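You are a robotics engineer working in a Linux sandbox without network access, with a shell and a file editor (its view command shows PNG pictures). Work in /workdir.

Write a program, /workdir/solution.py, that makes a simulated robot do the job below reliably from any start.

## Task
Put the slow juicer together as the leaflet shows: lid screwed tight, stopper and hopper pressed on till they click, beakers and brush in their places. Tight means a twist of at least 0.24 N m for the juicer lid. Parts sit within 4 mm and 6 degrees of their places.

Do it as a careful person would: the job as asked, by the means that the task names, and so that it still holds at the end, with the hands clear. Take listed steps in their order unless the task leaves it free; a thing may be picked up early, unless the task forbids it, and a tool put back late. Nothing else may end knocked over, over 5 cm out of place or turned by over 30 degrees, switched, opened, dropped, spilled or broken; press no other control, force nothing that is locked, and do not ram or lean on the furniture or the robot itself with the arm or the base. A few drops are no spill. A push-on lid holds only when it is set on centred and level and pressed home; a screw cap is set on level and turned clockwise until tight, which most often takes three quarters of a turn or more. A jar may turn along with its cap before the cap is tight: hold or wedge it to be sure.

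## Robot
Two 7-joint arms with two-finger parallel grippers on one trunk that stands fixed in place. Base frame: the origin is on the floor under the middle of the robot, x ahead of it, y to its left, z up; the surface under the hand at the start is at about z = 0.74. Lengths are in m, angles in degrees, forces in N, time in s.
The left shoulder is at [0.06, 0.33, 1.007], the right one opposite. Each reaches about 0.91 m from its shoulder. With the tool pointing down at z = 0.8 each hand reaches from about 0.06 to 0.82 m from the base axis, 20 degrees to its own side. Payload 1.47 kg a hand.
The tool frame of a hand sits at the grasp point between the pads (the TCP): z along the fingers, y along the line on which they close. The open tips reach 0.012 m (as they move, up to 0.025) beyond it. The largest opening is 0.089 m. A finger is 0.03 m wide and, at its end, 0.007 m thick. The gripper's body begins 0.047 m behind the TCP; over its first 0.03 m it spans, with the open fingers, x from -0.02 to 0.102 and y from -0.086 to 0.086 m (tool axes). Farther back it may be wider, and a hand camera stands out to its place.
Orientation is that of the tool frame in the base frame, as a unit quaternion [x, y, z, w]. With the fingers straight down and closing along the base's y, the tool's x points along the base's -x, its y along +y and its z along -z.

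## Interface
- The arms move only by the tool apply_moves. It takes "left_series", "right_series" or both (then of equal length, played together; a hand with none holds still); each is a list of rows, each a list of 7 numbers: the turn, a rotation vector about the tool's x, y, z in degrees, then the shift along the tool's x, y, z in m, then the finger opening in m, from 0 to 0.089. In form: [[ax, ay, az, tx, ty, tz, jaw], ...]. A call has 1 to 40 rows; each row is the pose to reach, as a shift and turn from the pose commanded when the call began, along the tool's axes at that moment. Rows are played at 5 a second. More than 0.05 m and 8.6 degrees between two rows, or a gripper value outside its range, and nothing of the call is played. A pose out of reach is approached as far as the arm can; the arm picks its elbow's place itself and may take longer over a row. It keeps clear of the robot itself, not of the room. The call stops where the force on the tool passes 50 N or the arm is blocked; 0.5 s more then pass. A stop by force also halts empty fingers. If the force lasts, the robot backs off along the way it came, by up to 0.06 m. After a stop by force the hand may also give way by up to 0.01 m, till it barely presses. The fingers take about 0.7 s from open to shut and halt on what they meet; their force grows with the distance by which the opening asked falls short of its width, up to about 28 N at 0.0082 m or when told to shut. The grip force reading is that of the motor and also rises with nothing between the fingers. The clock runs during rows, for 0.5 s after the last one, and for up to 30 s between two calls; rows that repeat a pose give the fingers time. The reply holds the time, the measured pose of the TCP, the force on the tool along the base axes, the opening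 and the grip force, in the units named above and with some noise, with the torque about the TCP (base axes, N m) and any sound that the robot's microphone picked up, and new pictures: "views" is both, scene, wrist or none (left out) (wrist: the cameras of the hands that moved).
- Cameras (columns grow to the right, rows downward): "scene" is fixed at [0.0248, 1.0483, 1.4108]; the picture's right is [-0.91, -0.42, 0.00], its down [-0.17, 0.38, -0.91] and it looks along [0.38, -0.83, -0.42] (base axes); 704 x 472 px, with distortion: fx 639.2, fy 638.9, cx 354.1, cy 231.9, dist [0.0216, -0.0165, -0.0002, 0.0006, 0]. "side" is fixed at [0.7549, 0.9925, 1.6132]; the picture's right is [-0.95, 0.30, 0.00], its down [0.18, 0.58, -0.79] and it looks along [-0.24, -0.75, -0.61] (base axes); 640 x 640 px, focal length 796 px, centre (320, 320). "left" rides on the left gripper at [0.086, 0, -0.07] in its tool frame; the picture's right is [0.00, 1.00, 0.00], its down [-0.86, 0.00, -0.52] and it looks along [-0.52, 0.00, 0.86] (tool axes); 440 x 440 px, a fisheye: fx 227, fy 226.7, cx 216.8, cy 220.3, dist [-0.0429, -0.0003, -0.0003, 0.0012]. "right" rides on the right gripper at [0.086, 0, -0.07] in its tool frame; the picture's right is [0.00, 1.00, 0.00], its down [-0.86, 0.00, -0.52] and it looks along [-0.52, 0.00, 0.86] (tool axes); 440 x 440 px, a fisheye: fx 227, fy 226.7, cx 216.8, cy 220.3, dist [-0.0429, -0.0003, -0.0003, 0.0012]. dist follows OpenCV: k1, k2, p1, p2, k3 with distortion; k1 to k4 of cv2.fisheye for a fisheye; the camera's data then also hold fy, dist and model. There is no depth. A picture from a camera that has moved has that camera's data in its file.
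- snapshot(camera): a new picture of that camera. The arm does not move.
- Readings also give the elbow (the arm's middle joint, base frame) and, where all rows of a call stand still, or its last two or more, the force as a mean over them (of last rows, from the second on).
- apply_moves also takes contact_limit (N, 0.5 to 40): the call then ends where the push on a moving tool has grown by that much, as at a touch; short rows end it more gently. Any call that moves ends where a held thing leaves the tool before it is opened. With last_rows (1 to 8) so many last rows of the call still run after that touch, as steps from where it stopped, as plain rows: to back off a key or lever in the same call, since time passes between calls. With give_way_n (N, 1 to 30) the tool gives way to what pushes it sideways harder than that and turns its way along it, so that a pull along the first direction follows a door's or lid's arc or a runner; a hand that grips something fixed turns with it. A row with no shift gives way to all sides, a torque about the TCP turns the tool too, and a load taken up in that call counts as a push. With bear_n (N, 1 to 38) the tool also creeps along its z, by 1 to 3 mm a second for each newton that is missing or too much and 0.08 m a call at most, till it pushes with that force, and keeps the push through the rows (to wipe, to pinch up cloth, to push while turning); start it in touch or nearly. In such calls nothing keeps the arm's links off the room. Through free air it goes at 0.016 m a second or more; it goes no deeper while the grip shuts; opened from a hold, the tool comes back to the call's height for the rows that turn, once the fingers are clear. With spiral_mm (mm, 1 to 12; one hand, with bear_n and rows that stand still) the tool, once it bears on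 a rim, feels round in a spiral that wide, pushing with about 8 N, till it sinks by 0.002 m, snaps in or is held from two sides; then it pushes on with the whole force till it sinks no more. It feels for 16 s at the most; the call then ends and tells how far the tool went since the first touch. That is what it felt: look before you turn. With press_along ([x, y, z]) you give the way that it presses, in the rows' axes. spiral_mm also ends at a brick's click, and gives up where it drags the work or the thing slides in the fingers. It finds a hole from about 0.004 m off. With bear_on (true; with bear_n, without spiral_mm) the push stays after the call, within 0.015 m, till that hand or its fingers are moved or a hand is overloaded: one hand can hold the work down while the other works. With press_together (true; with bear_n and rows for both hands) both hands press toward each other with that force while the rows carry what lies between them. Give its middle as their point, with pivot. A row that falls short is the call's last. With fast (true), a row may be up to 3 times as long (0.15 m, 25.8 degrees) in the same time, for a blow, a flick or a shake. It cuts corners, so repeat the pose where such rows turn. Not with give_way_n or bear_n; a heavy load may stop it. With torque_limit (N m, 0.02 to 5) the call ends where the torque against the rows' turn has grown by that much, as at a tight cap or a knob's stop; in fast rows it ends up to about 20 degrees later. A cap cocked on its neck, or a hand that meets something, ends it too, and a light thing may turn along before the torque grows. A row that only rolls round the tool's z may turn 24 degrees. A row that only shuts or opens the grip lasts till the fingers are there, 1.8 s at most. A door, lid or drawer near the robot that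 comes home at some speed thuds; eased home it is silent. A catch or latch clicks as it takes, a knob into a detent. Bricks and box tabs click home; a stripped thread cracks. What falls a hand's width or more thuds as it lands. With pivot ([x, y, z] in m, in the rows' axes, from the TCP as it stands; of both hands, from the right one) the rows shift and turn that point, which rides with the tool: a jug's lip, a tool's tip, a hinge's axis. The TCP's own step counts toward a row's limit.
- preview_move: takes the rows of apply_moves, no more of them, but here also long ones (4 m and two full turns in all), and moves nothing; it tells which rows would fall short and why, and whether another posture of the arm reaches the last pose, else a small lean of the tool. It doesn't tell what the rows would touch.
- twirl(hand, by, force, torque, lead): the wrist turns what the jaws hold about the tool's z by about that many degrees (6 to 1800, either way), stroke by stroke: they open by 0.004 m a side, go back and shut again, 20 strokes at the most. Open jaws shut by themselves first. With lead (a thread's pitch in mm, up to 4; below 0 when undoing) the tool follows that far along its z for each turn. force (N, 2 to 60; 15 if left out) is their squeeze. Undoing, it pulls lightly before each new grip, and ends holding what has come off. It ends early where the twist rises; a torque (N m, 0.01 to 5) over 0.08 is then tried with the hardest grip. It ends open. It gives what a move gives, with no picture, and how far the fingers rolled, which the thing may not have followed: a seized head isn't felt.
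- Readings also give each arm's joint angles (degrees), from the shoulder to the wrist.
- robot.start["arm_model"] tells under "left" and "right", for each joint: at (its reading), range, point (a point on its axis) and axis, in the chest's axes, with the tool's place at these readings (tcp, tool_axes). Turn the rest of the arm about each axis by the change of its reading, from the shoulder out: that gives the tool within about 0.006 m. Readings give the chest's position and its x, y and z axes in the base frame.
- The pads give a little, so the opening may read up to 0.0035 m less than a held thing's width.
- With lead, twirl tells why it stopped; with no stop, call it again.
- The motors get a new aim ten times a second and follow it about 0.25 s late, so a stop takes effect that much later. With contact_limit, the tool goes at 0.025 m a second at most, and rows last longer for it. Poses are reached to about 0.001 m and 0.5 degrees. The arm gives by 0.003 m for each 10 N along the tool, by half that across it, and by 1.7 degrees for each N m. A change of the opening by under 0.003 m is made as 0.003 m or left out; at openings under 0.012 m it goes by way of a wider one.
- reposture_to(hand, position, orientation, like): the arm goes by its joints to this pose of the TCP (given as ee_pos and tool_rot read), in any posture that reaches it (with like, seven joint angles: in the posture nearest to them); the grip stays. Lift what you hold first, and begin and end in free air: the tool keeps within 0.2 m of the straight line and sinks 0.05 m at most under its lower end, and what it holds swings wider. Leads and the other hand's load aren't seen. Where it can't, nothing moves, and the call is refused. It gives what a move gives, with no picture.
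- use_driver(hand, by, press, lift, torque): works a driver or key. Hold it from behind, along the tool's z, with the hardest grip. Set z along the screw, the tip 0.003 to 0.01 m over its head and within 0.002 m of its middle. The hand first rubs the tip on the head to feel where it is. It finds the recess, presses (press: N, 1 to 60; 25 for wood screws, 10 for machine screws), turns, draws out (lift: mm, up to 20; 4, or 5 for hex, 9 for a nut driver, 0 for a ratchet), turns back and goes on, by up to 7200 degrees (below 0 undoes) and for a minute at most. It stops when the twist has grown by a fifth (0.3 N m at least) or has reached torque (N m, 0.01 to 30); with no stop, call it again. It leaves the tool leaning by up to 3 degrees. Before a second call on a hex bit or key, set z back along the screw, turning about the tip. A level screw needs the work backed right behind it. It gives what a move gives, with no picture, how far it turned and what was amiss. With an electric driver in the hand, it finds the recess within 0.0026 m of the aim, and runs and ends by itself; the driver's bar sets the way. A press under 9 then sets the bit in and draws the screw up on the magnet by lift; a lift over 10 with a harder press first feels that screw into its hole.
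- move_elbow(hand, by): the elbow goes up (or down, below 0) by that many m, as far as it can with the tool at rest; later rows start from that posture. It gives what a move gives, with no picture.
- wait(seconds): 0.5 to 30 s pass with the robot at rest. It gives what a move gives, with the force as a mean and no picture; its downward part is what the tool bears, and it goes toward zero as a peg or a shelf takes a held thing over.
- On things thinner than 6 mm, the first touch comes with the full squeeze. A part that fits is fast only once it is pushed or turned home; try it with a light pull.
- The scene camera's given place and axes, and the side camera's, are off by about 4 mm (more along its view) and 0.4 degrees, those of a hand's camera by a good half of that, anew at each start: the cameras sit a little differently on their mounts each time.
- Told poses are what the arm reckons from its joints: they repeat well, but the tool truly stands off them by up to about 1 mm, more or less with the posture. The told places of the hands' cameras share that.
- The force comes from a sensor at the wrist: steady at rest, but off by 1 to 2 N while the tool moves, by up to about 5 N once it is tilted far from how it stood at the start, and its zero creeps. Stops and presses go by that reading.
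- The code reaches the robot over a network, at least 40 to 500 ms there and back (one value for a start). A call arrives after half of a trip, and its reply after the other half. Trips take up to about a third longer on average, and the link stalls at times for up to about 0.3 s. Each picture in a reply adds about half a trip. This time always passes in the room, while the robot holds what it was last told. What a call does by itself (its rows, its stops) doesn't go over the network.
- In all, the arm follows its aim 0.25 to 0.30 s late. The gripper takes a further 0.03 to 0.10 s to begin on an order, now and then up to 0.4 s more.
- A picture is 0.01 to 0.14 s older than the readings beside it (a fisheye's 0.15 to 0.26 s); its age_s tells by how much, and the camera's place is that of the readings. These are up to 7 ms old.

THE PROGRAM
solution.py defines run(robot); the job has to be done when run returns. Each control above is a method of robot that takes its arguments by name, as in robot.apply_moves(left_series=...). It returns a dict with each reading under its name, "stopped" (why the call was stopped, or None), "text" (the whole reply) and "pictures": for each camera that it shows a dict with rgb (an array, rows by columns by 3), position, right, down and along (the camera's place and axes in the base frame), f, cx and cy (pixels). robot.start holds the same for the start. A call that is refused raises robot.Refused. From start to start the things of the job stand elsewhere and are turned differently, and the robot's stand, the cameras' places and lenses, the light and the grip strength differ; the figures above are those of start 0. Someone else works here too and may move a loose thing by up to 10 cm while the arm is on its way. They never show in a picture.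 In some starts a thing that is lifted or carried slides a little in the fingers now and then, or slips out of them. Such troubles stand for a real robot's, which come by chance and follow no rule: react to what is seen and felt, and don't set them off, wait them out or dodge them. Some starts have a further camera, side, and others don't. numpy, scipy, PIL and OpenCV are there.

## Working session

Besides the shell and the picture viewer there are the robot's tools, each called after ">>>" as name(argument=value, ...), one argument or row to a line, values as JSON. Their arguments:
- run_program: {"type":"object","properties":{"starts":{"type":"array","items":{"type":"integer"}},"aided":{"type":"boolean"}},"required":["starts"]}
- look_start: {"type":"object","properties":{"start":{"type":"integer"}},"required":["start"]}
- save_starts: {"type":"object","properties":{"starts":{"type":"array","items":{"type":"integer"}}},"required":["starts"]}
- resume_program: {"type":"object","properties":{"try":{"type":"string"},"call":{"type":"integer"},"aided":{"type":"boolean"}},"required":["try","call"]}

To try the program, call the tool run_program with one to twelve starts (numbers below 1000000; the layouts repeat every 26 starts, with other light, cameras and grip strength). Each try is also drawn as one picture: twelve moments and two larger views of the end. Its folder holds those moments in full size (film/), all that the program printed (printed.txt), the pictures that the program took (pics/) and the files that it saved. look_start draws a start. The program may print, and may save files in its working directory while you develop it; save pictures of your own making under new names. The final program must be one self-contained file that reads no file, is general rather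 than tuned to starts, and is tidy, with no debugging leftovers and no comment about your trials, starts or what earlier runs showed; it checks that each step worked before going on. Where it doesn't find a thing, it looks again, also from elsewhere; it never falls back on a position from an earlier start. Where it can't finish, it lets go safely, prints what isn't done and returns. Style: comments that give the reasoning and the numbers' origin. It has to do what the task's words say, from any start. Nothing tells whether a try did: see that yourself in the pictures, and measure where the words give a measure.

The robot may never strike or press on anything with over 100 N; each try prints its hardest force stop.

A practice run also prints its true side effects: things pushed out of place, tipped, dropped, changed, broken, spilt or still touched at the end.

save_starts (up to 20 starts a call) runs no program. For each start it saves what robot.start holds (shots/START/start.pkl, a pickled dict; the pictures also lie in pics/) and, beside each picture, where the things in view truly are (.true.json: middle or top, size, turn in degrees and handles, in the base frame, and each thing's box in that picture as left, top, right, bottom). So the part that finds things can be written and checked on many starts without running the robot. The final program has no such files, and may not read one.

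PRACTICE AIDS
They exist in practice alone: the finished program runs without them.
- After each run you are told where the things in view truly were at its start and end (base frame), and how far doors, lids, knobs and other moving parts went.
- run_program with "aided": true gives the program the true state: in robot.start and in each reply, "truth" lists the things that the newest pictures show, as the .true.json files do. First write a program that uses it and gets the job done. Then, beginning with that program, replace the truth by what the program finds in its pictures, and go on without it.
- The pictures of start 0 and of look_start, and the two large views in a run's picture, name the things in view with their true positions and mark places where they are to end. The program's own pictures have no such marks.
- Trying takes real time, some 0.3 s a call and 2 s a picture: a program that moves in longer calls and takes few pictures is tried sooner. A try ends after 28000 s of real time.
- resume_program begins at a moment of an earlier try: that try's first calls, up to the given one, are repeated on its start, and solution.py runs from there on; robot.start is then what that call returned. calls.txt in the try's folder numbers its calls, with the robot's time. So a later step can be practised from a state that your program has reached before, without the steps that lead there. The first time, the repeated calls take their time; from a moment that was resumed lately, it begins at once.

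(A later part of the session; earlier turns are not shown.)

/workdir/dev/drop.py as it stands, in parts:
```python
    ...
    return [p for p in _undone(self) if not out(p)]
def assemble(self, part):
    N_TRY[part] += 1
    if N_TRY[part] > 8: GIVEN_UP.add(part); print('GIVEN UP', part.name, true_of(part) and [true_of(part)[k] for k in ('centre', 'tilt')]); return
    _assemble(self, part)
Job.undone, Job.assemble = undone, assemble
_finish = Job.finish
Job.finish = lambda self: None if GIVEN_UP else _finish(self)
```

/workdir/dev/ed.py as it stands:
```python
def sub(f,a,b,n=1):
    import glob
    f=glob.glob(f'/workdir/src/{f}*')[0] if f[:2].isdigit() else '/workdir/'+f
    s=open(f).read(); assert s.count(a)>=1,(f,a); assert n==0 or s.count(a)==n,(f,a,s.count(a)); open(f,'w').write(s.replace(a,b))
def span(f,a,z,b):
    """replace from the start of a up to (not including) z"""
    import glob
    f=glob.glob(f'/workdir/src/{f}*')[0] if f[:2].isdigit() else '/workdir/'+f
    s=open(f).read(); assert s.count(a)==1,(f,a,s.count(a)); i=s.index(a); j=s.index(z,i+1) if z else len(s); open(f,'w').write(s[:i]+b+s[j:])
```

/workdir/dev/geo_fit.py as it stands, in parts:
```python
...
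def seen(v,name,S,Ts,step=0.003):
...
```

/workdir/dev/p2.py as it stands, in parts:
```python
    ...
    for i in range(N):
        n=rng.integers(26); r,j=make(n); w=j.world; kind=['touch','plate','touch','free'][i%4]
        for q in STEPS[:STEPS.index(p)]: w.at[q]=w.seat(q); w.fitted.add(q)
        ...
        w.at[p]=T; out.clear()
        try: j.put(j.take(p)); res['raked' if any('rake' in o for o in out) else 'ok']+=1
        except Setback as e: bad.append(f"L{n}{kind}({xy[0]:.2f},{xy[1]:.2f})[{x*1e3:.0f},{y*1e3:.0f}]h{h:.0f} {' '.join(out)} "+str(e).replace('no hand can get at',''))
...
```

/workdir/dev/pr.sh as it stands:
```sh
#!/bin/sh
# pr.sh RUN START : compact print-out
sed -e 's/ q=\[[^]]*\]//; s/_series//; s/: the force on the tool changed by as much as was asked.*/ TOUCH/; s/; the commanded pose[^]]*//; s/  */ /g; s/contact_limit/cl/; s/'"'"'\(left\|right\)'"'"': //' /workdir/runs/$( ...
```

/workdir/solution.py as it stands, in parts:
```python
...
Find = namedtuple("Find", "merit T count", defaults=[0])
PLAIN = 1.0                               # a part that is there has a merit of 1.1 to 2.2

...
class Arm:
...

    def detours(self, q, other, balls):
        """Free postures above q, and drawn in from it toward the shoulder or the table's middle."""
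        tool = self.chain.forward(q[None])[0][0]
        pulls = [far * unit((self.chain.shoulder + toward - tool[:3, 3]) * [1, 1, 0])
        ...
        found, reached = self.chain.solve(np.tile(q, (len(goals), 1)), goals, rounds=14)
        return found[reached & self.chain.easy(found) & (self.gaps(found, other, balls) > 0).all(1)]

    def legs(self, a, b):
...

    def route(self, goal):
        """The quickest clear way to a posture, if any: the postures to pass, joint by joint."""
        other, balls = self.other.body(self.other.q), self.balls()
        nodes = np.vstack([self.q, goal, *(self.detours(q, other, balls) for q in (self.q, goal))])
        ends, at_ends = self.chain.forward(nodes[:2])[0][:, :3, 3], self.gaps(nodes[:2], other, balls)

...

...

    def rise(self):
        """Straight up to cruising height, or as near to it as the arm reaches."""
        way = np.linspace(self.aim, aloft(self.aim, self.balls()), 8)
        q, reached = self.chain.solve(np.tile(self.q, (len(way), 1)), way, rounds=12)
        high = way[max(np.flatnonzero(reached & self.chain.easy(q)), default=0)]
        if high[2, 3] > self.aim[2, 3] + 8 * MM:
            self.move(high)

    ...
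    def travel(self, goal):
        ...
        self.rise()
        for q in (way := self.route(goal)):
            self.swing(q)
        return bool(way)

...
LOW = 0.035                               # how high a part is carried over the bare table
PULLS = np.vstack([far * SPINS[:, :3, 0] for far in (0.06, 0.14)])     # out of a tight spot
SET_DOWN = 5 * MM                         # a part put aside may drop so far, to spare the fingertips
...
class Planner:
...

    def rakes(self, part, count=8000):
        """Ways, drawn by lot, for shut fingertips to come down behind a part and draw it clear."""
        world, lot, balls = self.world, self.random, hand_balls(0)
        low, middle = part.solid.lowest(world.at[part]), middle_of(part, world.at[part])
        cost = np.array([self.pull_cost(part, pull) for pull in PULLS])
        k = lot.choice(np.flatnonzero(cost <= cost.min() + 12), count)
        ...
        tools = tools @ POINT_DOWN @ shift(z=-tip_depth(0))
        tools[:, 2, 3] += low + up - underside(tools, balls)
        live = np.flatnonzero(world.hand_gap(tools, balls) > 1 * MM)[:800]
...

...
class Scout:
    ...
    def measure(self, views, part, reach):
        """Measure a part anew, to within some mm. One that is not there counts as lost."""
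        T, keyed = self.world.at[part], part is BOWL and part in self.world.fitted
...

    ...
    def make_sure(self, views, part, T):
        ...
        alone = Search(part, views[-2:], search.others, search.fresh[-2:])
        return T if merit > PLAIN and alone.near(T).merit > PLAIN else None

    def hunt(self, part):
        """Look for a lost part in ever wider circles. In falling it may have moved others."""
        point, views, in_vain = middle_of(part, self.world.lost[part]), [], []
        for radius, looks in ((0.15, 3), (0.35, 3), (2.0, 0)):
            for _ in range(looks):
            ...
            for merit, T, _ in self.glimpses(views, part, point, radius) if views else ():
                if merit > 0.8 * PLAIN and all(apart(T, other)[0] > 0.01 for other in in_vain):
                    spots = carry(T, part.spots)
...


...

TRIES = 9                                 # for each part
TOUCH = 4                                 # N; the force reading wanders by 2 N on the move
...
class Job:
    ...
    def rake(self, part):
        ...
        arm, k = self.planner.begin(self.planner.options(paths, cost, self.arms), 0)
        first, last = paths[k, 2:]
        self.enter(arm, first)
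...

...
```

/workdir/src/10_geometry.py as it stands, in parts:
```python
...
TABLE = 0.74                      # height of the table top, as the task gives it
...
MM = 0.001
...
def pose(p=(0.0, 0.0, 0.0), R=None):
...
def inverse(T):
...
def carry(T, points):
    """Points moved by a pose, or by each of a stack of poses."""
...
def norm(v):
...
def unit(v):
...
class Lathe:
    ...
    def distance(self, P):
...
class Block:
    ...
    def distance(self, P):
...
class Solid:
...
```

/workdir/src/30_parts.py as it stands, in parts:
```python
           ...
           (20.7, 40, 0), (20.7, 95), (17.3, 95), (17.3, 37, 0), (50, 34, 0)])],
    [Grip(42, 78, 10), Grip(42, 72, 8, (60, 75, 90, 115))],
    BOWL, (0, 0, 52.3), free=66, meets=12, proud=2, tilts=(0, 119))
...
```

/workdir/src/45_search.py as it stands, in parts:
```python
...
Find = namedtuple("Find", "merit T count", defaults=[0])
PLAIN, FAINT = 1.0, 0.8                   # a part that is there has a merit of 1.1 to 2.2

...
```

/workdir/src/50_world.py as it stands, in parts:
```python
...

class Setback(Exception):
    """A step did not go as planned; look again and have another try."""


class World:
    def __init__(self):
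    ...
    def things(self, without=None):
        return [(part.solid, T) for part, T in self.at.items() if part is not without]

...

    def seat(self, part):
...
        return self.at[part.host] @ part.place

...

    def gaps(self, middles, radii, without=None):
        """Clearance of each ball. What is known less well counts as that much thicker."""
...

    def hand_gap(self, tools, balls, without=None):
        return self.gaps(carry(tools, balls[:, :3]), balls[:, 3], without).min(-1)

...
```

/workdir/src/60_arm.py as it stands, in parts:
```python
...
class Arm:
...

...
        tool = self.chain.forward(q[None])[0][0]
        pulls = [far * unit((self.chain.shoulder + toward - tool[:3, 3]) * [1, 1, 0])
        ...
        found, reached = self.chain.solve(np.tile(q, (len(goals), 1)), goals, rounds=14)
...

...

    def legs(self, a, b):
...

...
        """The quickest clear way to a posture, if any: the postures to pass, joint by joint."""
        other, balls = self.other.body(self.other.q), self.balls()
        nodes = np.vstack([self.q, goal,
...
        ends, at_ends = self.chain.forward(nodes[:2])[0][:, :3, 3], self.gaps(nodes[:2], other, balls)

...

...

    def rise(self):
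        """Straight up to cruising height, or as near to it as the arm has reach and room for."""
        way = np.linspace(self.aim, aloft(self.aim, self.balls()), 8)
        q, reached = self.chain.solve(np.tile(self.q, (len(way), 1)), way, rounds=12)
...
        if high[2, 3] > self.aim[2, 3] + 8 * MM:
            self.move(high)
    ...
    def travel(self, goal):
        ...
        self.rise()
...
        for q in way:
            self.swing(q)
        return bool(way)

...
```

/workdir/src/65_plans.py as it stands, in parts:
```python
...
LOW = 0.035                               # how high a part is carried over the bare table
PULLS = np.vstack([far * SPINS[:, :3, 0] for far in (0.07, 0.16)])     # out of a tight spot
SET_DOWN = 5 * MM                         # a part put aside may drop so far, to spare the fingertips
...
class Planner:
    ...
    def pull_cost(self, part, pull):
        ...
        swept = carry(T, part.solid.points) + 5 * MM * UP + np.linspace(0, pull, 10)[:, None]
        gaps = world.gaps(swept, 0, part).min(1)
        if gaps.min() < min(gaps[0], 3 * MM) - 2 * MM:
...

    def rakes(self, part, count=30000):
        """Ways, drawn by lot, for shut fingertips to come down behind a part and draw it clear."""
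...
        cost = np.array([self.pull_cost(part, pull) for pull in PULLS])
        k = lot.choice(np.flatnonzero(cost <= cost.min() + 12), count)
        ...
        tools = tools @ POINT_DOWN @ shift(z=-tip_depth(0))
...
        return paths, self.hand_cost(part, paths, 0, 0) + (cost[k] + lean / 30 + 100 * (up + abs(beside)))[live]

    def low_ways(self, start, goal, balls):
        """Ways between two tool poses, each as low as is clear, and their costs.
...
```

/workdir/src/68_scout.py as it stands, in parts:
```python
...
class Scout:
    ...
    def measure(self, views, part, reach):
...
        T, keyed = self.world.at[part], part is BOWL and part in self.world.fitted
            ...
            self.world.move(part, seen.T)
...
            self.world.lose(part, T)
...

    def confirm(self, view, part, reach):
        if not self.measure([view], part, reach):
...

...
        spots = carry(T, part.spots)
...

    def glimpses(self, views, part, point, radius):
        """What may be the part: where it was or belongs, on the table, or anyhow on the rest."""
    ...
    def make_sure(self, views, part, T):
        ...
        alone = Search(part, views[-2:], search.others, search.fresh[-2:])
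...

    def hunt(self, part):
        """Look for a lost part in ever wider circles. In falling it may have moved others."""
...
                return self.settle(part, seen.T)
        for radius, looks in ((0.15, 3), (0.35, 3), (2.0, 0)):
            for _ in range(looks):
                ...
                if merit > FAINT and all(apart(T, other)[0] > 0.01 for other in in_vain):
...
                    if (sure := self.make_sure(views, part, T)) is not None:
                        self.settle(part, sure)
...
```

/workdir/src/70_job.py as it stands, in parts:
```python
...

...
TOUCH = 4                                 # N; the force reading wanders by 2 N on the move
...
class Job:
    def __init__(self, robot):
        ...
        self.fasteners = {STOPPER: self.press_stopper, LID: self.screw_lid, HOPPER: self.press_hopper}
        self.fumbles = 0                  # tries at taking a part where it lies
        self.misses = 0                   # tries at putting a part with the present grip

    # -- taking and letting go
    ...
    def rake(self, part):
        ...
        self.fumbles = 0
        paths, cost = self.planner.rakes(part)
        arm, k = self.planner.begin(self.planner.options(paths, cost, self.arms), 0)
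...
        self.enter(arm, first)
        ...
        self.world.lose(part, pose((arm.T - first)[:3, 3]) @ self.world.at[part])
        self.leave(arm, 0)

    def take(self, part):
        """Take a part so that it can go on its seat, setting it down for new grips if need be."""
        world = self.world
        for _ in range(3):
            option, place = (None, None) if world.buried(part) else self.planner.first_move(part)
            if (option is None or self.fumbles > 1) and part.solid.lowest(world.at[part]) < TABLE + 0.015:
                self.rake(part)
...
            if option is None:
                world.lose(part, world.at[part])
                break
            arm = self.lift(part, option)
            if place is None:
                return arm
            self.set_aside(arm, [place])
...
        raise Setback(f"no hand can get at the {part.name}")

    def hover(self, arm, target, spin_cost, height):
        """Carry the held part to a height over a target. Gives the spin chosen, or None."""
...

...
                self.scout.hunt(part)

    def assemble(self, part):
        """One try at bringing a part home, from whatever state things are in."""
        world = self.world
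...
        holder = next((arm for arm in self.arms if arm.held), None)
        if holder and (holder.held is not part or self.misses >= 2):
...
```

```bash
cd /workdir && cat > /tmp/e10.py <<'EOF'
exec(open('/workdir/dev/ed.py').read())
# rake
span('65','        tools[:, 2, 3] += low + up - underside(tools, balls)','    def low_ways','''        tools[:, 2, 3] += low + up - underside(tools, tips)
        # Within a short way it has to be the tips that meet the part.
        ahead = carry(tools, tips[:, :3]) + 0.014 * unit(PULLS[k])[:, None]
        meet = np.flatnonzero(part.solid.distance(carry(inverse(T), ahead)).min(1) < 0)
        live = meet[self.world.hand_gap(tools[meet], hand_balls(0)) > 1 * MM][:600]
        ends = tools[live]
        ends[:, :3, 3] += PULLS[k[live]]
        paths = np.hstack([visits(tools[live], 0)[:, :3], visits(ends, 0)[:, 2::-1]])
        return paths, self.hand_cost(part, paths, 0, 0) + (cost[k] + lean / 30 + 100 * (up + abs(beside)))[live]

''')
sub('65','''        world, lot, balls = self.world, self.random, hand_balls(0)
        low, middle = part.solid.lowest(world.at[part]), middle_of(part, world.at[part])
''','''        T, lot, tips = self.world.at[part], self.random, finger_balls(0)
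        low, middle, tips = part.solid.lowest(T), middle_of(part, T), tips[tips[:, 2] > 0.01]
''')
sub('65','count=8000','count=30000')
sub('65','for far in (0.06, 0.14)','for far in (0.07, 0.16)')
sub('70','first, last = paths[k, 2:]','first, last = paths[k, 2:4]')
# a host out of sight
sub('68','''        """Measure a part anew, to within some mm. One that is not there counts as lost."""''',
'''        """Measure a part anew, to within some mm. One that should show and does not is lost."""''')
sub('68','''        else:
            self.world.lose(part, T)
        return seen.sure
''','''        elif seen.shown:
            self.world.lose(part, T)
        return part in self.world.at
''')
sub('68','''        return T if merit > PLAIN and alone.near(T).merit > PLAIN else None''','''        return T if merit > PLAIN and alone.near(T).merit > FAINT else None''')
sub('68','merit > 0.8 * PLAIN','merit > FAINT')
sub('45','''PLAIN = 1.0                               # a part''','''PLAIN, FAINT = 1.0, 0.8                   # a part''')
sub('68','''        point, views, in_vain = middle_of(part, self.world.lost[part]), [], []
''','''        last, views, in_vain = self.world.lost[part], [], []
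        point = middle_of(part, last)
        if self.is_seated(part, last):                # most likely it was only hard to see
            views = self.look_twice(part, last, views)
            if (seen := self.sight_seated(views, part, last)).sure:
                return self.settle(part, seen.T)
''')
sub('68','''                    spots = carry(T, part.spots)
                    views = self.look_at(spots, self.look_at(spots, views))
''','''                    views = self.look_twice(part, T, views)
''')
sub('68','''    def glimpses(self''','''    def look_twice(self, part, T, views):
        spots = carry(T, part.spots)
        return self.look_at(spots, self.look_at(spots, views))

    def glimpses(self''')
# Setback moves up
sub('60','''class Setback(Exception):
    """A step did not go as planned; look again and have another try."""


''','')
sub('50','class World:','''class Setback(Exception):
    """A step did not go as planned; look again and have another try."""


class World:''')
sub('50','''    def seat(self, part):
''','''    def seat(self, part):
        if part.host not in self.at:
            raise Setback(f"the {part.host.name} is lost")
''')
span('70','    def take(self, part):','    def hover(self','''    def take(self, part):
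        """Take a part so that it can go on its seat, setting it down for new grips if need be."""
        world = self.world
        for _ in range(3):
            option, place = (None, None) if world.buried(part) else self.planner.first_move(part)
            if (option is None or self.fumbles > 1) and part.solid.lowest(world.at[part]) < TABLE + 0.015:
                self.rake(part)
                raise Setback(f"the {part.name} had to be drawn clear")
            if option is None:
                world.lose(part, world.at[part])
                break
            arm = self.lift(part, option)
            if place is None:
                return arm
            self.set_aside(arm, [place])
            self.find_lost(part)
        raise Setback(f"no hand can get at the {part.name}")

''')
sub('70','''        paths, cost = self.planner.rakes(part)
''','''        self.fumbles = 0
        paths, cost = self.planner.rakes(part)
''')
sub('70','''        self.fumbles = 0
        self.leave(arm, 0)''','''        self.leave(arm, 0)''')
sub('70','''    def assemble(self, part):
        """One try at bringing a part home, from whatever state things are in."""
        world = self.world
        for lost in (BASE, *STEPS):
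            if lost in world.lost and (lost not in world.missing or lost in (BASE, part)):
                self.scout.hunt(lost)
''','''    def find_lost(self, needed):
        """Any lost part may be in the way. One sought in vain is left until it is needed."""
        for part in (BASE, *STEPS):
            if part in self.world.lost and (part not in self.world.missing or part in (BASE, needed)):
                self.scout.hunt(part)

    def assemble(self, part):
        """One try at bringing a part home, from whatever state things are in."""
        world = self.world
        self.find_lost(part)
''')
sub('70','TRIES = 9 ','TRIES = 12')
sub('dev/drop.py','> 6','> 8')
# ways out of tight postures
sub('60','''    def detours(self, q, other, balls):
        """Free postures above q, and drawn in from it toward the shoulder or the table's middle."""
''','''    def detours(self, q):
        """Postures above q, and drawn in from it toward the shoulder or the table's middle."""
''')
sub('60','''        return found[reached & self.chain.easy(found) & (self.gaps(found, other, balls) > 0).all(1)]
''','''        return found[reached]

    def wriggles(self, q):
        """Postures scattered round q, for a corner from which no plain detour leads."""
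        return q + np.random.default_rng(0).normal(0, 0.35, (80, 7))
''')
sub('60','def route(self, goal):','def route(self, goal, stops):')
sub('60','''        nodes = np.vstack([self.q, goal, *(self.detours(q, other, balls) for q in (self.q, goal))])
''','''        nodes = np.vstack([self.q, goal,
                           stops[self.chain.easy(stops) & (self.gaps(stops, other, balls) > 0).all(1)]])
''')
sub('60','''        for q in (way := self.route(goal)):
            self.swing(q)
''','''        stops = np.vstack([self.detours(self.q), self.detours(goal)])
        way = (self.route(goal, stops)
               or self.route(goal, np.vstack([stops, self.wriggles(self.q), self.wriggles(goal)])))
        for q in way:
            self.swing(q)
''')
sub('60','''        high = way[max(np.flatnonzero(reached & self.chain.easy(q)), default=0)]
''','''        clear = self.gaps(q, self.other.body(self.other.q)).min(1) > 0
        high = way[max(np.flatnonzero(reached & clear & self.chain.easy(q)), default=0)]
''')
sub('60','''or as near to it as the arm reaches."""''','''or as near to it as the arm has reach and room for."""''')
sub('dev/seg.sh',"| ","| grep -vE 'search|in_place' | ",0) if 0 else None
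EOF
python /tmp/e10.py; cat dev/seg.sh; sed -i 's/,len(a.detours.*/,a.travel(a.resting),time.process_time())/' /tmp/f6.py; python /tmp/f6.py; sed -i "s/kind=\['touch','plate','touch','free'\]\[i%4\]/kind=os.environ.get('KIND') or ['touch','plate','touch','free'][i%4]/; s/^N=int/import os; N=int/" dev/p2.py;  export OMP_NUM_THREADS=1; (timeout 540 python dev/p2.py 12 beaker sieve bowl wiper > /tmp/a.txt 2>&1 & timeout 540 python dev/p2.py 12 strainer auger lid hopper > /tmp/b.txt 2>&1; wait); cat /tmp/a.txt /tmp/b.txt | cut -c1-330
```

```text
#!/bin/sh
# seg.sh RUN START FROM TO
/workdir/dev/pr.sh $1 $2 | awk -v a=$3 -v b=$4 '/^ #/{n=substr($1,2)+0} n>=a && n<=b' | grep -v ' review ' | sed 's/ t=[0-9.]*//; s/ tyaw=[-0-9.]*//; s/the \(left\|right\) tool went since the first touch/went/; s/stopped in row \([0-9]*\) ([a-z]* hand)/stop\1/' | cut -c1-${5:-210}
[[-22.9 317.5 274.2 162.5 130.4  30.   36.5]
 [ 30.  379.  501.3 141.8 141.1  30.  202.1]] True 1.483173776
{'spout stopper': array([462.6, -53.7, 762.5])}
juice beaker t0: 12+0/12 1s 
juice beaker t90: 11+0/12 3s L3free(0.78,0.12)[-139,184]h46 rake0@0.78,0.12 no hand can get there
juice beaker t180: 12+0/12 6s 
pulp beaker t0: 11+0/12 1s L0plate(0.64,0.03)[-75,63]h126 rake7@0.64,0.03 the pulp beaker had to be drawn clear
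pulp beaker t90: 10+0/12 4s L13plate(0.64,-0.01)[-124,53]h123 rake86@0.64,-0.01 the pulp beaker had to be drawn clear; L24free(0.76,-0.05)[12,150]h243 rake0@0.76,-0.05 no hand can get there
pulp beaker t180: 12+0/12 6s 
foam sieve t0: 10+0/12 2s L12touch(0.70,-0.01)[-8,102]h119 rake36@0.70,-0.01 the foam sieve had to be drawn clear; L20touch(0.69,-0.04)[23,99]h75 rake76@0.69,-0.04 the foam sieve had to be drawn clear
foam sieve t64: 9+0/12 3s L23touch(0.56,-0.19)[158,-32]h228 rake12@0.56,-0.19 the foam sieve had to be drawn clear; L3touch(0.70,-0.01)[-12,110]h220 rake90@0.70,-0.01 the foam sieve had to be drawn clear; L18plate(0.52,-0.15)[104,-60]h321 rake5@0.52,-0.15 the foam sieve had to be drawn clear
foam sieve t180: 7+0/12 8s L4touch(0.70,0.15)[75,110]h144 rake0@0.70,0.15 no hand can get there; L21plate(0.64,0.04)[-70,54]h307 rake9@0.64,0.04 no hand can get there; L16touch(0.61,0.14)[-171,-2]h277 rake358@0.61,0.14 the foam sieve had to be drawn clear; L22touch(0.69,-0.02)[-89,108]h68 rake156@0.69,-0.02 the foam sieve had to
juicing bowl t0: 12+0/12 2s 
juicing bowl t90: 11+0/12 5s L25touch(0.69,-0.04)[-10,121]h334 rake17@0.69,-0.04 the juicing bowl had to be drawn clear
wiper frame t0: 11+0/12 2s L24touch(0.73,0.01)[-52,124]h343 rake0@0.73,0.01 no hand can get there
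strainer cone t0: 12+0/12 2s 
strainer cone t76: 11+0/12 4s L19touch(0.73,0.03)[-117,126]h208 rake0@0.73,0.03 no hand can get there
strainer cone t180: 10+0/12 7s L13plate(0.66,-0.20)[72,72]h310 rake7@0.66,-0.20 the strainer cone had to be drawn clear; L14plate(0.64,-0.06)[-68,70]h210 rake9@0.64,-0.06 no hand can get there
auger t0: 11+0/12 3s L2touch(0.69,-0.02)[-13,98]h351 rake86@0.69,-0.02 the auger had to be drawn clear
auger t78: 10+0/12 3s L25touch(0.48,0.04)[-86,-94]h347 rake121@0.48,0.04 the auger had to be drawn clear; L22free(0.75,-0.23)[118,164]h0 rake465@0.75,-0.23 the auger had to be drawn clear
juicer lid t0: 12+0/12 2s 
juicer lid t119: 7+0/12 4s L12touch(0.67,0.14)[-162,81]h298 rake95@0.67,0.14 the juicer lid had to be drawn clear; L13plate(0.53,-0.25)[124,-61]h345 rake78@0.53,-0.25 the juicer lid had to be drawn clear; L17touch(0.53,-0.21)[181,-73]h48 rake150@0.53,-0.21 the juicer lid had to be drawn clear; L19touch(0.71,0.06)[-144,98]h104 ra
juicer hopper t0: 12+0/12 2s 
juicer hopper t65: 12+0/12 2s 
juicer hopper t180: 11+0/12 16s L9plate(0.54,0.09)[-107,-68]h337 rake195@0.54,0.09 the juicer hopper had to be drawn clear
```

```bash
cd /workdir && grep -n "without" src/50* src/65* src/60* && cat > /tmp/e11.py <<'EOF'
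exec(open('/workdir/dev/ed.py').read())
sub('50','def gaps(self, middles, radii, without=None):','def gaps(self, middles, radii, *without):')
sub('50','''                  for part, T in self.at.items() if part is not without]''','''                  for part, T in self.at.items() if part not in without]''')
sub('50','''    def hand_gap(self, tools, balls, without=None):
        return self.gaps(carry(tools, balls[:, :3]), balls[:, 3], without).min(-1)''','''    def hand_gap(self, tools, balls, *without):
        return self.gaps(carry(tools, balls[:, :3]), balls[:, 3], *without).min(-1)''')
span('65','        gaps = world.gaps(swept, 0, part).min(1)','    def rakes','''
        def meets(*without):
            gaps = world.gaps(swept, 0, *without).min(1)
            return gaps.min() < min(gaps[0], 3 * MM) - 2 * MM

        if meets(*(set(world.at) - world.fitted)):    # loose parts would only be pushed along
            return np.inf
        easiest = min(cost.min() for _, cost in self.access(part, pose(pull) @ T).values())
        return min(easiest, 14) + 10 * meets(part) + 20 * norm((middle_of(part, T) + pull)[:2] - (0.45, 0))

''')
sub('30','''Grip(42, 72, 8, (60, 75, 90, 115))],''','''Grip(42, 72, 8, (60, 75, 90, 115)), Grip(6, 5, 7, (165, 145), out=54)],''')
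sub('dev/p2.py','''        try: j.put(j.take(p)); res''','''        try:
            for k in range(4):
                try: j.assemble(p); break
                except Setback:
                    if k==3: raise
            res''')
sub('dev/seg.sh',"grep -v ' review '","grep -vE ' review |search|in_place'")
EOF
python /tmp/e11.py;  export OMP_NUM_THREADS=1; (timeout 560 python dev/p2.py 12 sieve wiper  > /tmp/a.txt 2>&1 & timeout 560 python dev/p2.py 12 strainer lid pusher > /tmp/b.txt 2>&1; wait); cat /tmp/a.txt /tmp/b.txt | cut -c1-330
```

```text
src/50_world.py:27:    def things(self, without=None):
src/50_world.py:28:        return [(part.solid, T) for part, T in self.at.items() if part is not without]
src/50_world.py:70:    def gaps(self, middles, radii, without=None):
src/50_world.py:75:                  for part, T in self.at.items() if part is not without]
src/50_world.py:88:    def hand_gap(self, tools, balls, without=None):
src/50_world.py:89:        return self.gaps(carry(tools, balls[:, :3]), balls[:, 3], without).min(-1)
foam sieve t0: 10+2/12 3s 
foam sieve t64: 9+3/12 3s 
foam sieve t180: 7+3/12 15s L4touch(0.70,0.15)[75,110]h144 rake2@0.70,0.15 rake0@0.64,0.18 rake0@0.64,0.18 rake0@0.64,0.18 no hand can get there; L21plate(0.64,0.04)[-70,54]h307 rake15@0.64,0.04 rake2@0.61,0.10 rake4@0.61,0.10 rake1@0.61,0.10 no hand can get there
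wiper frame t0: 11+0/12 4s L24touch(0.73,0.01)[-52,124]h343 rake0@0.73,0.01 rake0@0.73,0.01 rake0@0.73,0.01 rake0@0.73,0.01 no hand can get there
wiper frame t88: 11+1/12 9s 
wiper frame t180: 12+0/12 11s 
strainer cone t0: 12+0/12 2s 
strainer cone t76: 11+0/12 5s L19touch(0.73,0.03)[-117,126]h208 rake14@0.73,0.03 rake0@0.73,-0.04 rake0@0.73,-0.04 rake0@0.73,-0.04 no hand can get there
strainer cone t180: 10+1/12 10s L14plate(0.64,-0.06)[-68,70]h210 rake12@0.64,-0.06 rake14@0.64,-0.06 rake9@0.64,-0.06 rake14@0.64,-0.06 no hand can get there
juicer lid t0: 12+0/12 2s 
juicer lid t119: 12+0/12 7s 
food pusher t0: 12+0/12 2s 
food pusher t83: 8+4/12 7s 
food pusher t100: 7+5/12 8s 
```

```bash
cd /workdir && ls && wc -l src/* && cat dev/build.sh && ls runs 2>/dev/null | tail -20
```

```text
dev
pics
runs
shots
solution.py
src
start0
v
   283 src/10_geometry.py
   153 src/20_body.py
   150 src/30_parts.py
   248 src/40_sight.py
   217 src/45_search.py
    98 src/50_world.py
   264 src/60_arm.py
   220 src/65_plans.py
   260 src/68_scout.py
   348 src/70_job.py
  2241 total
#!/bin/sh
# build.sh [dev [extra.py]]
cd /workdir; cat src/*.py > solution.py
if [ "$1" = dev ]; then cat dev/hooks.py $2 >> solution.py; fi
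python -c "import solution"; rm -rf __pycache__
019_start2
020_start3
020_start4
020_start5
020_start6
021_start10
021_start11
021_start12
021_start7
021_start8
021_start9
022_start13
022_start15
022_start16
022_start17
022_start18
022_start19
023_start17
024_start17
025_start18
```

```bash
cd /workdir && cat src/70_job.py
```

```text
# ---------------------------------------------------------------------------
# The job
# ---------------------------------------------------------------------------

TRIES = 12                                # for each part
TOUCH = 4                                 # N; the force reading wanders by 2 N on the move
FEEL = 2 * MM                             # a row this short ends gently at a touch
LID_TORQUE = 0.38                         # N m: the 0.24 asked for, and half as much again
LID_PITCH = 4                             # mm a turn: the lid sinks 2 mm in its half turn


class Job:
    def __init__(self, robot):
        self.robot, self.world = robot, World()
        self.arms = [Arm(robot, side, self.world) for side in ("left", "right")]
        self.arms[0].other, self.arms[1].other = self.arms[::-1]
        self.planner = Planner(self.world, self.arms)
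        self.scout = Scout(self.world, self.arms, self.planner)
        self.fasteners = {STOPPER: self.press_stopper, LID: self.screw_lid, HOPPER: self.press_hopper}
        self.fumbles = 0                  # tries at taking a part where it lies
        self.misses = 0                   # tries at putting a part with the present grip

    # -- taking and letting go

    def enter(self, arm, tool):
        """Bring the open fingers round a part, feeling for anything in their way."""
        if not arm.move(tool @ shift(z=-BACK), tool, contact_limit=TOUCH + 2):
            arm.move(arm.aim @ shift(z=-BACK))
            raise Setback("the fingers met something")

    def leave(self, arm, jaw):
        if arm.held:
            self.world.at[arm.held], arm.held = arm.T @ arm.hold, None
        arm.set_jaw(jaw)
        back = arm.aim @ shift(z=-BACK)
        if not arm.move(back, step=0.012):            # a call also ends where the fingers come free
            arm.move(back, contact_limit=TOUCH)

    def lift(self, part, option):
        world, grip = self.world, option.grip
        arm, k = self.planner.begin([option], grip.open)
        view = arm.look()
        self.scout.confirm(view, part, 6)
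        if not self.scout.review([view], but=part):
            raise Setback("something has been moved")
        self.fumbles += 1
        back = world.at[part] @ grip.tools[k] @ shift(z=-BACK)
        if apart(back, arm.aim)[0] > 0.03:
            arm.move(back, contact_limit=TOUCH + 2)
            self.scout.confirm(arm.look(), part, 4)
        self.enter(arm, world.at[part] @ grip.tools[k])
        arm.set_jaw(0)
        if not max(grip.width - 7 * MM, grip.width / 2) < arm.width < grip.width + 7 * MM:
            self.leave(arm, grip.open)
            raise Setback(f"the fingers missed the {part.name}")
        T = world.at.pop(part)
        arm.held, arm.grip, arm.hold = part, grip, inverse(arm.T) @ T
        self.fumbles = self.misses = 0
        arm.move(shift(z=rise_from(part, T)) @ arm.aim, step=7 * MM)
        return arm

    def rake(self, part):
        """Draw a part that no grip can get at out into the open."""
        self.fumbles = 0
        paths, cost = self.planner.rakes(part)
        arm, k = self.planner.begin(self.planner.options(paths, cost, self.arms), 0)
        first, last = paths[k, 2:4]
        self.enter(arm, first)
        arm.move(last, step=4 * MM, contact_limit=TOUCH + 2)
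        self.world.lose(part, pose((arm.T - first)[:3, 3]) @ self.world.at[part])
        self.leave(arm, 0)

    def take(self, part):
        """Take a part so that it can go on its seat, setting it down for new grips if need be."""
        world = self.world
        for _ in range(3):
            option, place = (None, None) if world.buried(part) else self.planner.first_move(part)
            if (option is None or self.fumbles > 1) and part.solid.lowest(world.at[part]) < TABLE + 0.015:
                self.rake(part)
                raise Setback(f"the {part.name} had to be drawn clear")
            if option is None:
                world.lose(part, world.at[part])
                break
            arm = self.lift(part, option)
            if place is None:
                return arm
            self.set_aside(arm, [place])
            self.find_lost(part)
        raise Setback(f"no hand can get at the {part.name}")

    def hover(self, arm, target, spin_cost, height):
        """Carry the held part to a height over a target. Gives the spin chosen, or None."""
        planner, tools = self.planner, target @ SPINS @ inverse(arm.hold)
        paths, cost = planner.grip_visits(arm.held, arm.grip, target, shift(z=2 * MM) @ tools)
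        paths[:, -1] = shift(z=height) @ tools
        # It is better if the camera sees the spot where the part has to go in.
        eyes, mouth = carry(paths[:, -1], CAMERA_AT)[:, 0], target[:3, 3] + (arm.held.meets + 2 * MM) * UP
        paths, cost = paths[:, ::-1], cost + spin_cost + 3 * self.world.hiders(mouth, eyes)
        if not (options := planner.options(paths, cost, [arm])):
            return None
        arm.other.rest()
        k, way = planner.carriage(arm, paths, cost, [option.index for option in options])
        if way is None:
            _, k = planner.begin(options, 0)
        elif not arm.move(*way):
            arm.move(shift(z=LOW) @ arm.aim)
            raise Setback(f"the {arm.held.name} met something on its way")
        return SPINS[k]

    def set_aside(self, arm, places=()):
        part = arm.held
        for place in (*places, *self.world.places_aside(part)):
            spin = self.hover(arm, shift(z=SET_DOWN) @ place, aside_costs(part, place), LOW - SET_DOWN)
            if spin is not None:
                self.scout.see_held(arm, arm.look())
                tool = place @ spin @ inverse(arm.hold)
                arm.move(shift(z=0.02) @ tool, shift(z=-0.01) @ tool, step=FEEL, contact_limit=TOUCH)
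                self.leave(arm, arm.grip.open)
                self.world.at[part] = place @ spin
                if is_lying(place):                   # it may roll or topple
                    self.world.lose(part, place @ spin)
                return
        raise Setback(f"no way to set the {part.name} down")

    def put(self, arm):
        world, part = self.world, arm.held

        def tool():
            return shift(z=part.proud + part.drop) @ world.seat(part) @ spin @ inverse(arm.hold)

        def stuck(by=3.5 * MM):
            return arm.T[2, 3] - tool()[2, 3] > by

        self.misses += 1
        free = part.free - part.drop
        for _ in range(3):
            spin = self.hover(arm, shift(z=part.proud + part.drop) @ world.seat(part), spin_costs(part), free)
            if spin is None:
                raise Setback(f"the {part.name} sits askew in the fingers")
            # Part and host are measured in one picture, so the camera's own error drops out.
            before, view = tool(), arm.look()
            self.scout.see_held(arm, view)
            self.scout.confirm(view, part.host, 2)
            if np.less(apart(before, tool()), (4 * MM, 4)).all():
                break
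        arm.clicked = False
        arm.move(shift(z=free - 8 * MM) @ tool())
        if arm.move(shift(z=part.meets - part.drop + 6 * MM) @ tool(), contact_limit=TOUCH):
            arm.move(shift(z=0 if part.drop else -5 * MM) @ tool(), step=FEEL, contact_limit=TOUCH)
        if stuck():
            self.scout.see_held(arm, arm.look())
        if stuck():
            arm.bear_down(4)
        if stuck():
            arm.bear_down(6, spiral_mm=4)
        # A part that jams half way in for the second time may settle once the fingers let go.
        if stuck() and (self.misses < 2 or stuck(part.meets / 2)):
            arm.move(shift(z=free + tool()[2, 3] - arm.T[2, 3]) @ arm.aim, step=0.008)
            raise Setback(f"the {part.name} does not go down")
        if arm.clicked:
            world.fastened |= {part} & {STOPPER, HOPPER}
        self.leave(arm, arm.grip.open)
        self.scout.check_place([arm.look()], part, self.scout.resting_place(part) @ spin)

    # -- fastening

    def touch(self, arm, tool):
        arm.move(shift(z=0.012) @ tool, contact_limit=TOUCH)
        if arm.move(shift(z=-8 * MM) @ tool, step=FEEL, contact_limit=TOUCH - 1):
            self.leave(arm, arm.jaw)
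            raise Setback("the fingertips found nothing to press on")

    def press_home(self, arm, tool):
        """Press harder and harder until it clicks; push fits take up to about 35 N."""
        arm.clicked = False
        self.touch(arm, tool)
        for newtons in (12, 20, 29, 38):
            if not arm.clicked:
                arm.bear_down(newtons)
        self.leave(arm, arm.jaw)
        if not arm.clicked:
            raise Setback("no click was heard")

    def press_stopper(self):
        """The spout overhangs the base, so the other hand holds the bowl's far side down."""
        planner = self.planner
        presses, press_cost = planner.touch_visits(STOPPER, ON_STOPPER)
        holds, hold_cost = planner.touch_visits(BOWL, ON_BOWL)
        hold_cost -= ON_BOWL.tools[:, 0, 3] / 0.02              # the longer the lever, the better
        pairs = []
        for press in planner.options(presses, press_cost, self.arms):
            pairs += [(press, hold) for hold in planner.options(holds, hold_cost, [press.arm.other], press.q)[:1]]
            if len(pairs) == 8:
                break
        if not pairs:
            raise Setback("there is no room for both hands")
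        press, hold = min(pairs, key=lambda pair: pair[0].cost + pair[1].cost)
        planner.begin([hold], 0)
        press.arm.set_jaw(0)
        if not press.arm.travel(press.q):
            raise Setback("the second hand has no clear way")
        self.touch(hold.arm, holds[hold.index, 2])
        try:
            # 38 N at 22 mm outside the bowl's foot is matched by 15 N even at its side.
            hold.arm.bear_down(15, bear_on=True)
            self.press_home(press.arm, presses[press.index, 2])
        finally:
            self.leave(hold.arm, 0)
        return press.arm

    def press_hopper(self):
        paths, cost = self.planner.touch_visits(HOPPER, IN_HOPPER)
        arm, k = self.planner.begin(self.planner.options(paths, cost, self.arms), IN_HOPPER.jaw)
        self.scout.confirm(arm.look(), HOPPER, 2)
        self.press_home(arm, self.world.at[HOPPER] @ IN_HOPPER.tools[k])
        return arm

    def twirl_lid(self, *angles, **thread):
        """Turn the lid by its chute; the lug in the base's fork holds the bowl. Gives the replies."""
        grip, replies = LID.grips[0], []
        tools = grip.tools[grip.rank == 0]                      # those along the lid's axis
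        paths = visits(self.world.at[LID] @ tools, grip.open)
        options = self.planner.options(paths, np.zeros(len(paths)), self.arms)
        arm, k = self.planner.begin(options, grip.open)
        self.scout.confirm(arm.look(), LID, 2)
        self.enter(arm, self.world.at[LID] @ tools[k])
        for angle in angles:
            arm.call("twirl", None, hand=arm.side, by=angle, **thread)
            replies.append(arm.text)
        arm.jaw = arm.width
        self.leave(arm, grip.open)
        return arm, replies

    def screw_lid(self):
        """A second turn tries the twist once more with a fresh grip, after any play has gone."""
        arm, (first, second) = self.twirl_lid(720, 45, torque=LID_TORQUE, lead=LID_PITCH)
        self.world.fastened.add(LID)
        # The thread takes half a turn; a lid that binds within a quarter is cocked.
        if "rose to the torque" not in second or float(re.search(r"rolled: (\S+)", first)[1]) < 90:
            self.world.fitted.discard(LID)
            raise Setback("the lid did not screw down tight")
        return arm

    def turn_brush(self, grip, tools, angle):
        """Turn the standing brush by an angle with one of these tool poses, if a hand can."""
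        T, arc = self.world.at[BRUSH], np.array([turn("z", angle * k / 4) for k in range(1, 5)])
        turned = T @ arc @ tools[:, None]
        paths = np.hstack([visits(T @ tools, grip.open)[:, :3], turned, turned[:, -1:] @ shift(z=-BACK)])
        cost = self.planner.hand_cost(BRUSH, paths, grip.open, grip.open)
        if options := self.planner.options(paths, cost, self.arms):
            arm, k = self.planner.begin(options, grip.open)
            self.enter(arm, paths[k, 2])
            arm.set_jaw(0)
            arm.move(*paths[k, 3:-1], contact_limit=2 * TOUCH)
            T = T @ turn("z", yaw_of(inverse(T) @ arm.T @ inverse(tools[k])))
            self.leave(arm, grip.open)
            self.scout.check_place([arm.look()], BRUSH, T)
        return bool(options)

    def face_brush(self):
        """The socket takes the brush any way round; the leaflet has its bristles to the back.

        It is gentlest to turn it by its head, with the pads on the flat sides.
        """
        grips = (BRUSH_HEAD, BRUSH_HEAD.tools[::6]), (BRUSH.grips[0], BRUSH.grips[0].tools)
        for _ in range(7):
            wrong = yaw_of(inverse(self.world.seat(BRUSH)) @ self.world.at[BRUSH])
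            if abs(wrong) < 3 or not any(self.turn_brush(*grip, np.clip(-wrong, -most, most))
                                         for most, grip in product((105, 40), grips)):
                break

    # -- the whole

    def find_lost(self, needed):
        """Any lost part may be in the way. One sought in vain is left until it is needed."""
        for part in (BASE, *STEPS):
            if part in self.world.lost and (part not in self.world.missing or part in (BASE, needed)):
                self.scout.hunt(part)

    def assemble(self, part):
        """One try at bringing a part home, from whatever state things are in."""
        world = self.world
        self.find_lost(part)
        holder = next((arm for arm in self.arms if arm.held), None)
        if holder and (holder.held is not part or self.misses >= 2):
            holder = self.set_aside(holder)
        if part not in world.fitted:
            if part is LID and part in world.fastened:
                self.twirl_lid(-360, lead=-LID_PITCH)
            world.fastened.discard(part)
            self.put(holder or self.take(part))
        if part in self.fasteners and part not in world.fastened:
            arm = self.fasteners[part]()
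            world.fastened.add(part)
            self.scout.check_place([arm.look()], part, shift(z=-part.proud) @ world.at[part])

    def finish(self):
        """Set the brush straight, and look the whole juicer over from three sides."""
        self.face_brush()
        views = []
        for _ in range(3):
            views = self.scout.look_at(self.world.spots(), views)
        self.scout.inspect(views)

    def undone(self):
        return [part for part in STEPS if part not in self.world.fitted
                or part in self.fasteners and part not in self.world.fastened]

    def attempt(self, action, *arguments):
        """Tells whether the action went through."""
        try:
            action(*arguments)
        except (Setback, self.robot.Refused) as setback:
            print(f"Setback: {setback}")
            return False
        return True

    def work(self):
        """Always the first step that is not done, until all are or one has used up its tries."""
        tries = Counter()
        while tries[part := next(iter(self.undone()), None)] < TRIES:
            if not tries[part]:
                self.planner.tried = []
            self.planner.whim = max(0, tries[part] - 1)
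            tries[part] += 1
            if part:
                self.attempt(self.assemble, part)
            elif self.attempt(self.finish):
                break

    def run(self):
        try:
            if any(self.attempt(self.scout.survey) for _ in range(3)):
                self.work()
        except Exception as error:        # whatever it is, the hands still have to let go
            print(f"Stopped by {error!r}")
        for arm in self.arms:
            if arm.held:
                self.attempt(self.set_aside, arm)
            self.attempt(arm.rest)
        undone = ", ".join(part.name for part in self.undone())
        print(f"Not done: {undone}" if undone else "The juicer is put together.")


def run(robot):
    Job(robot).run()
```

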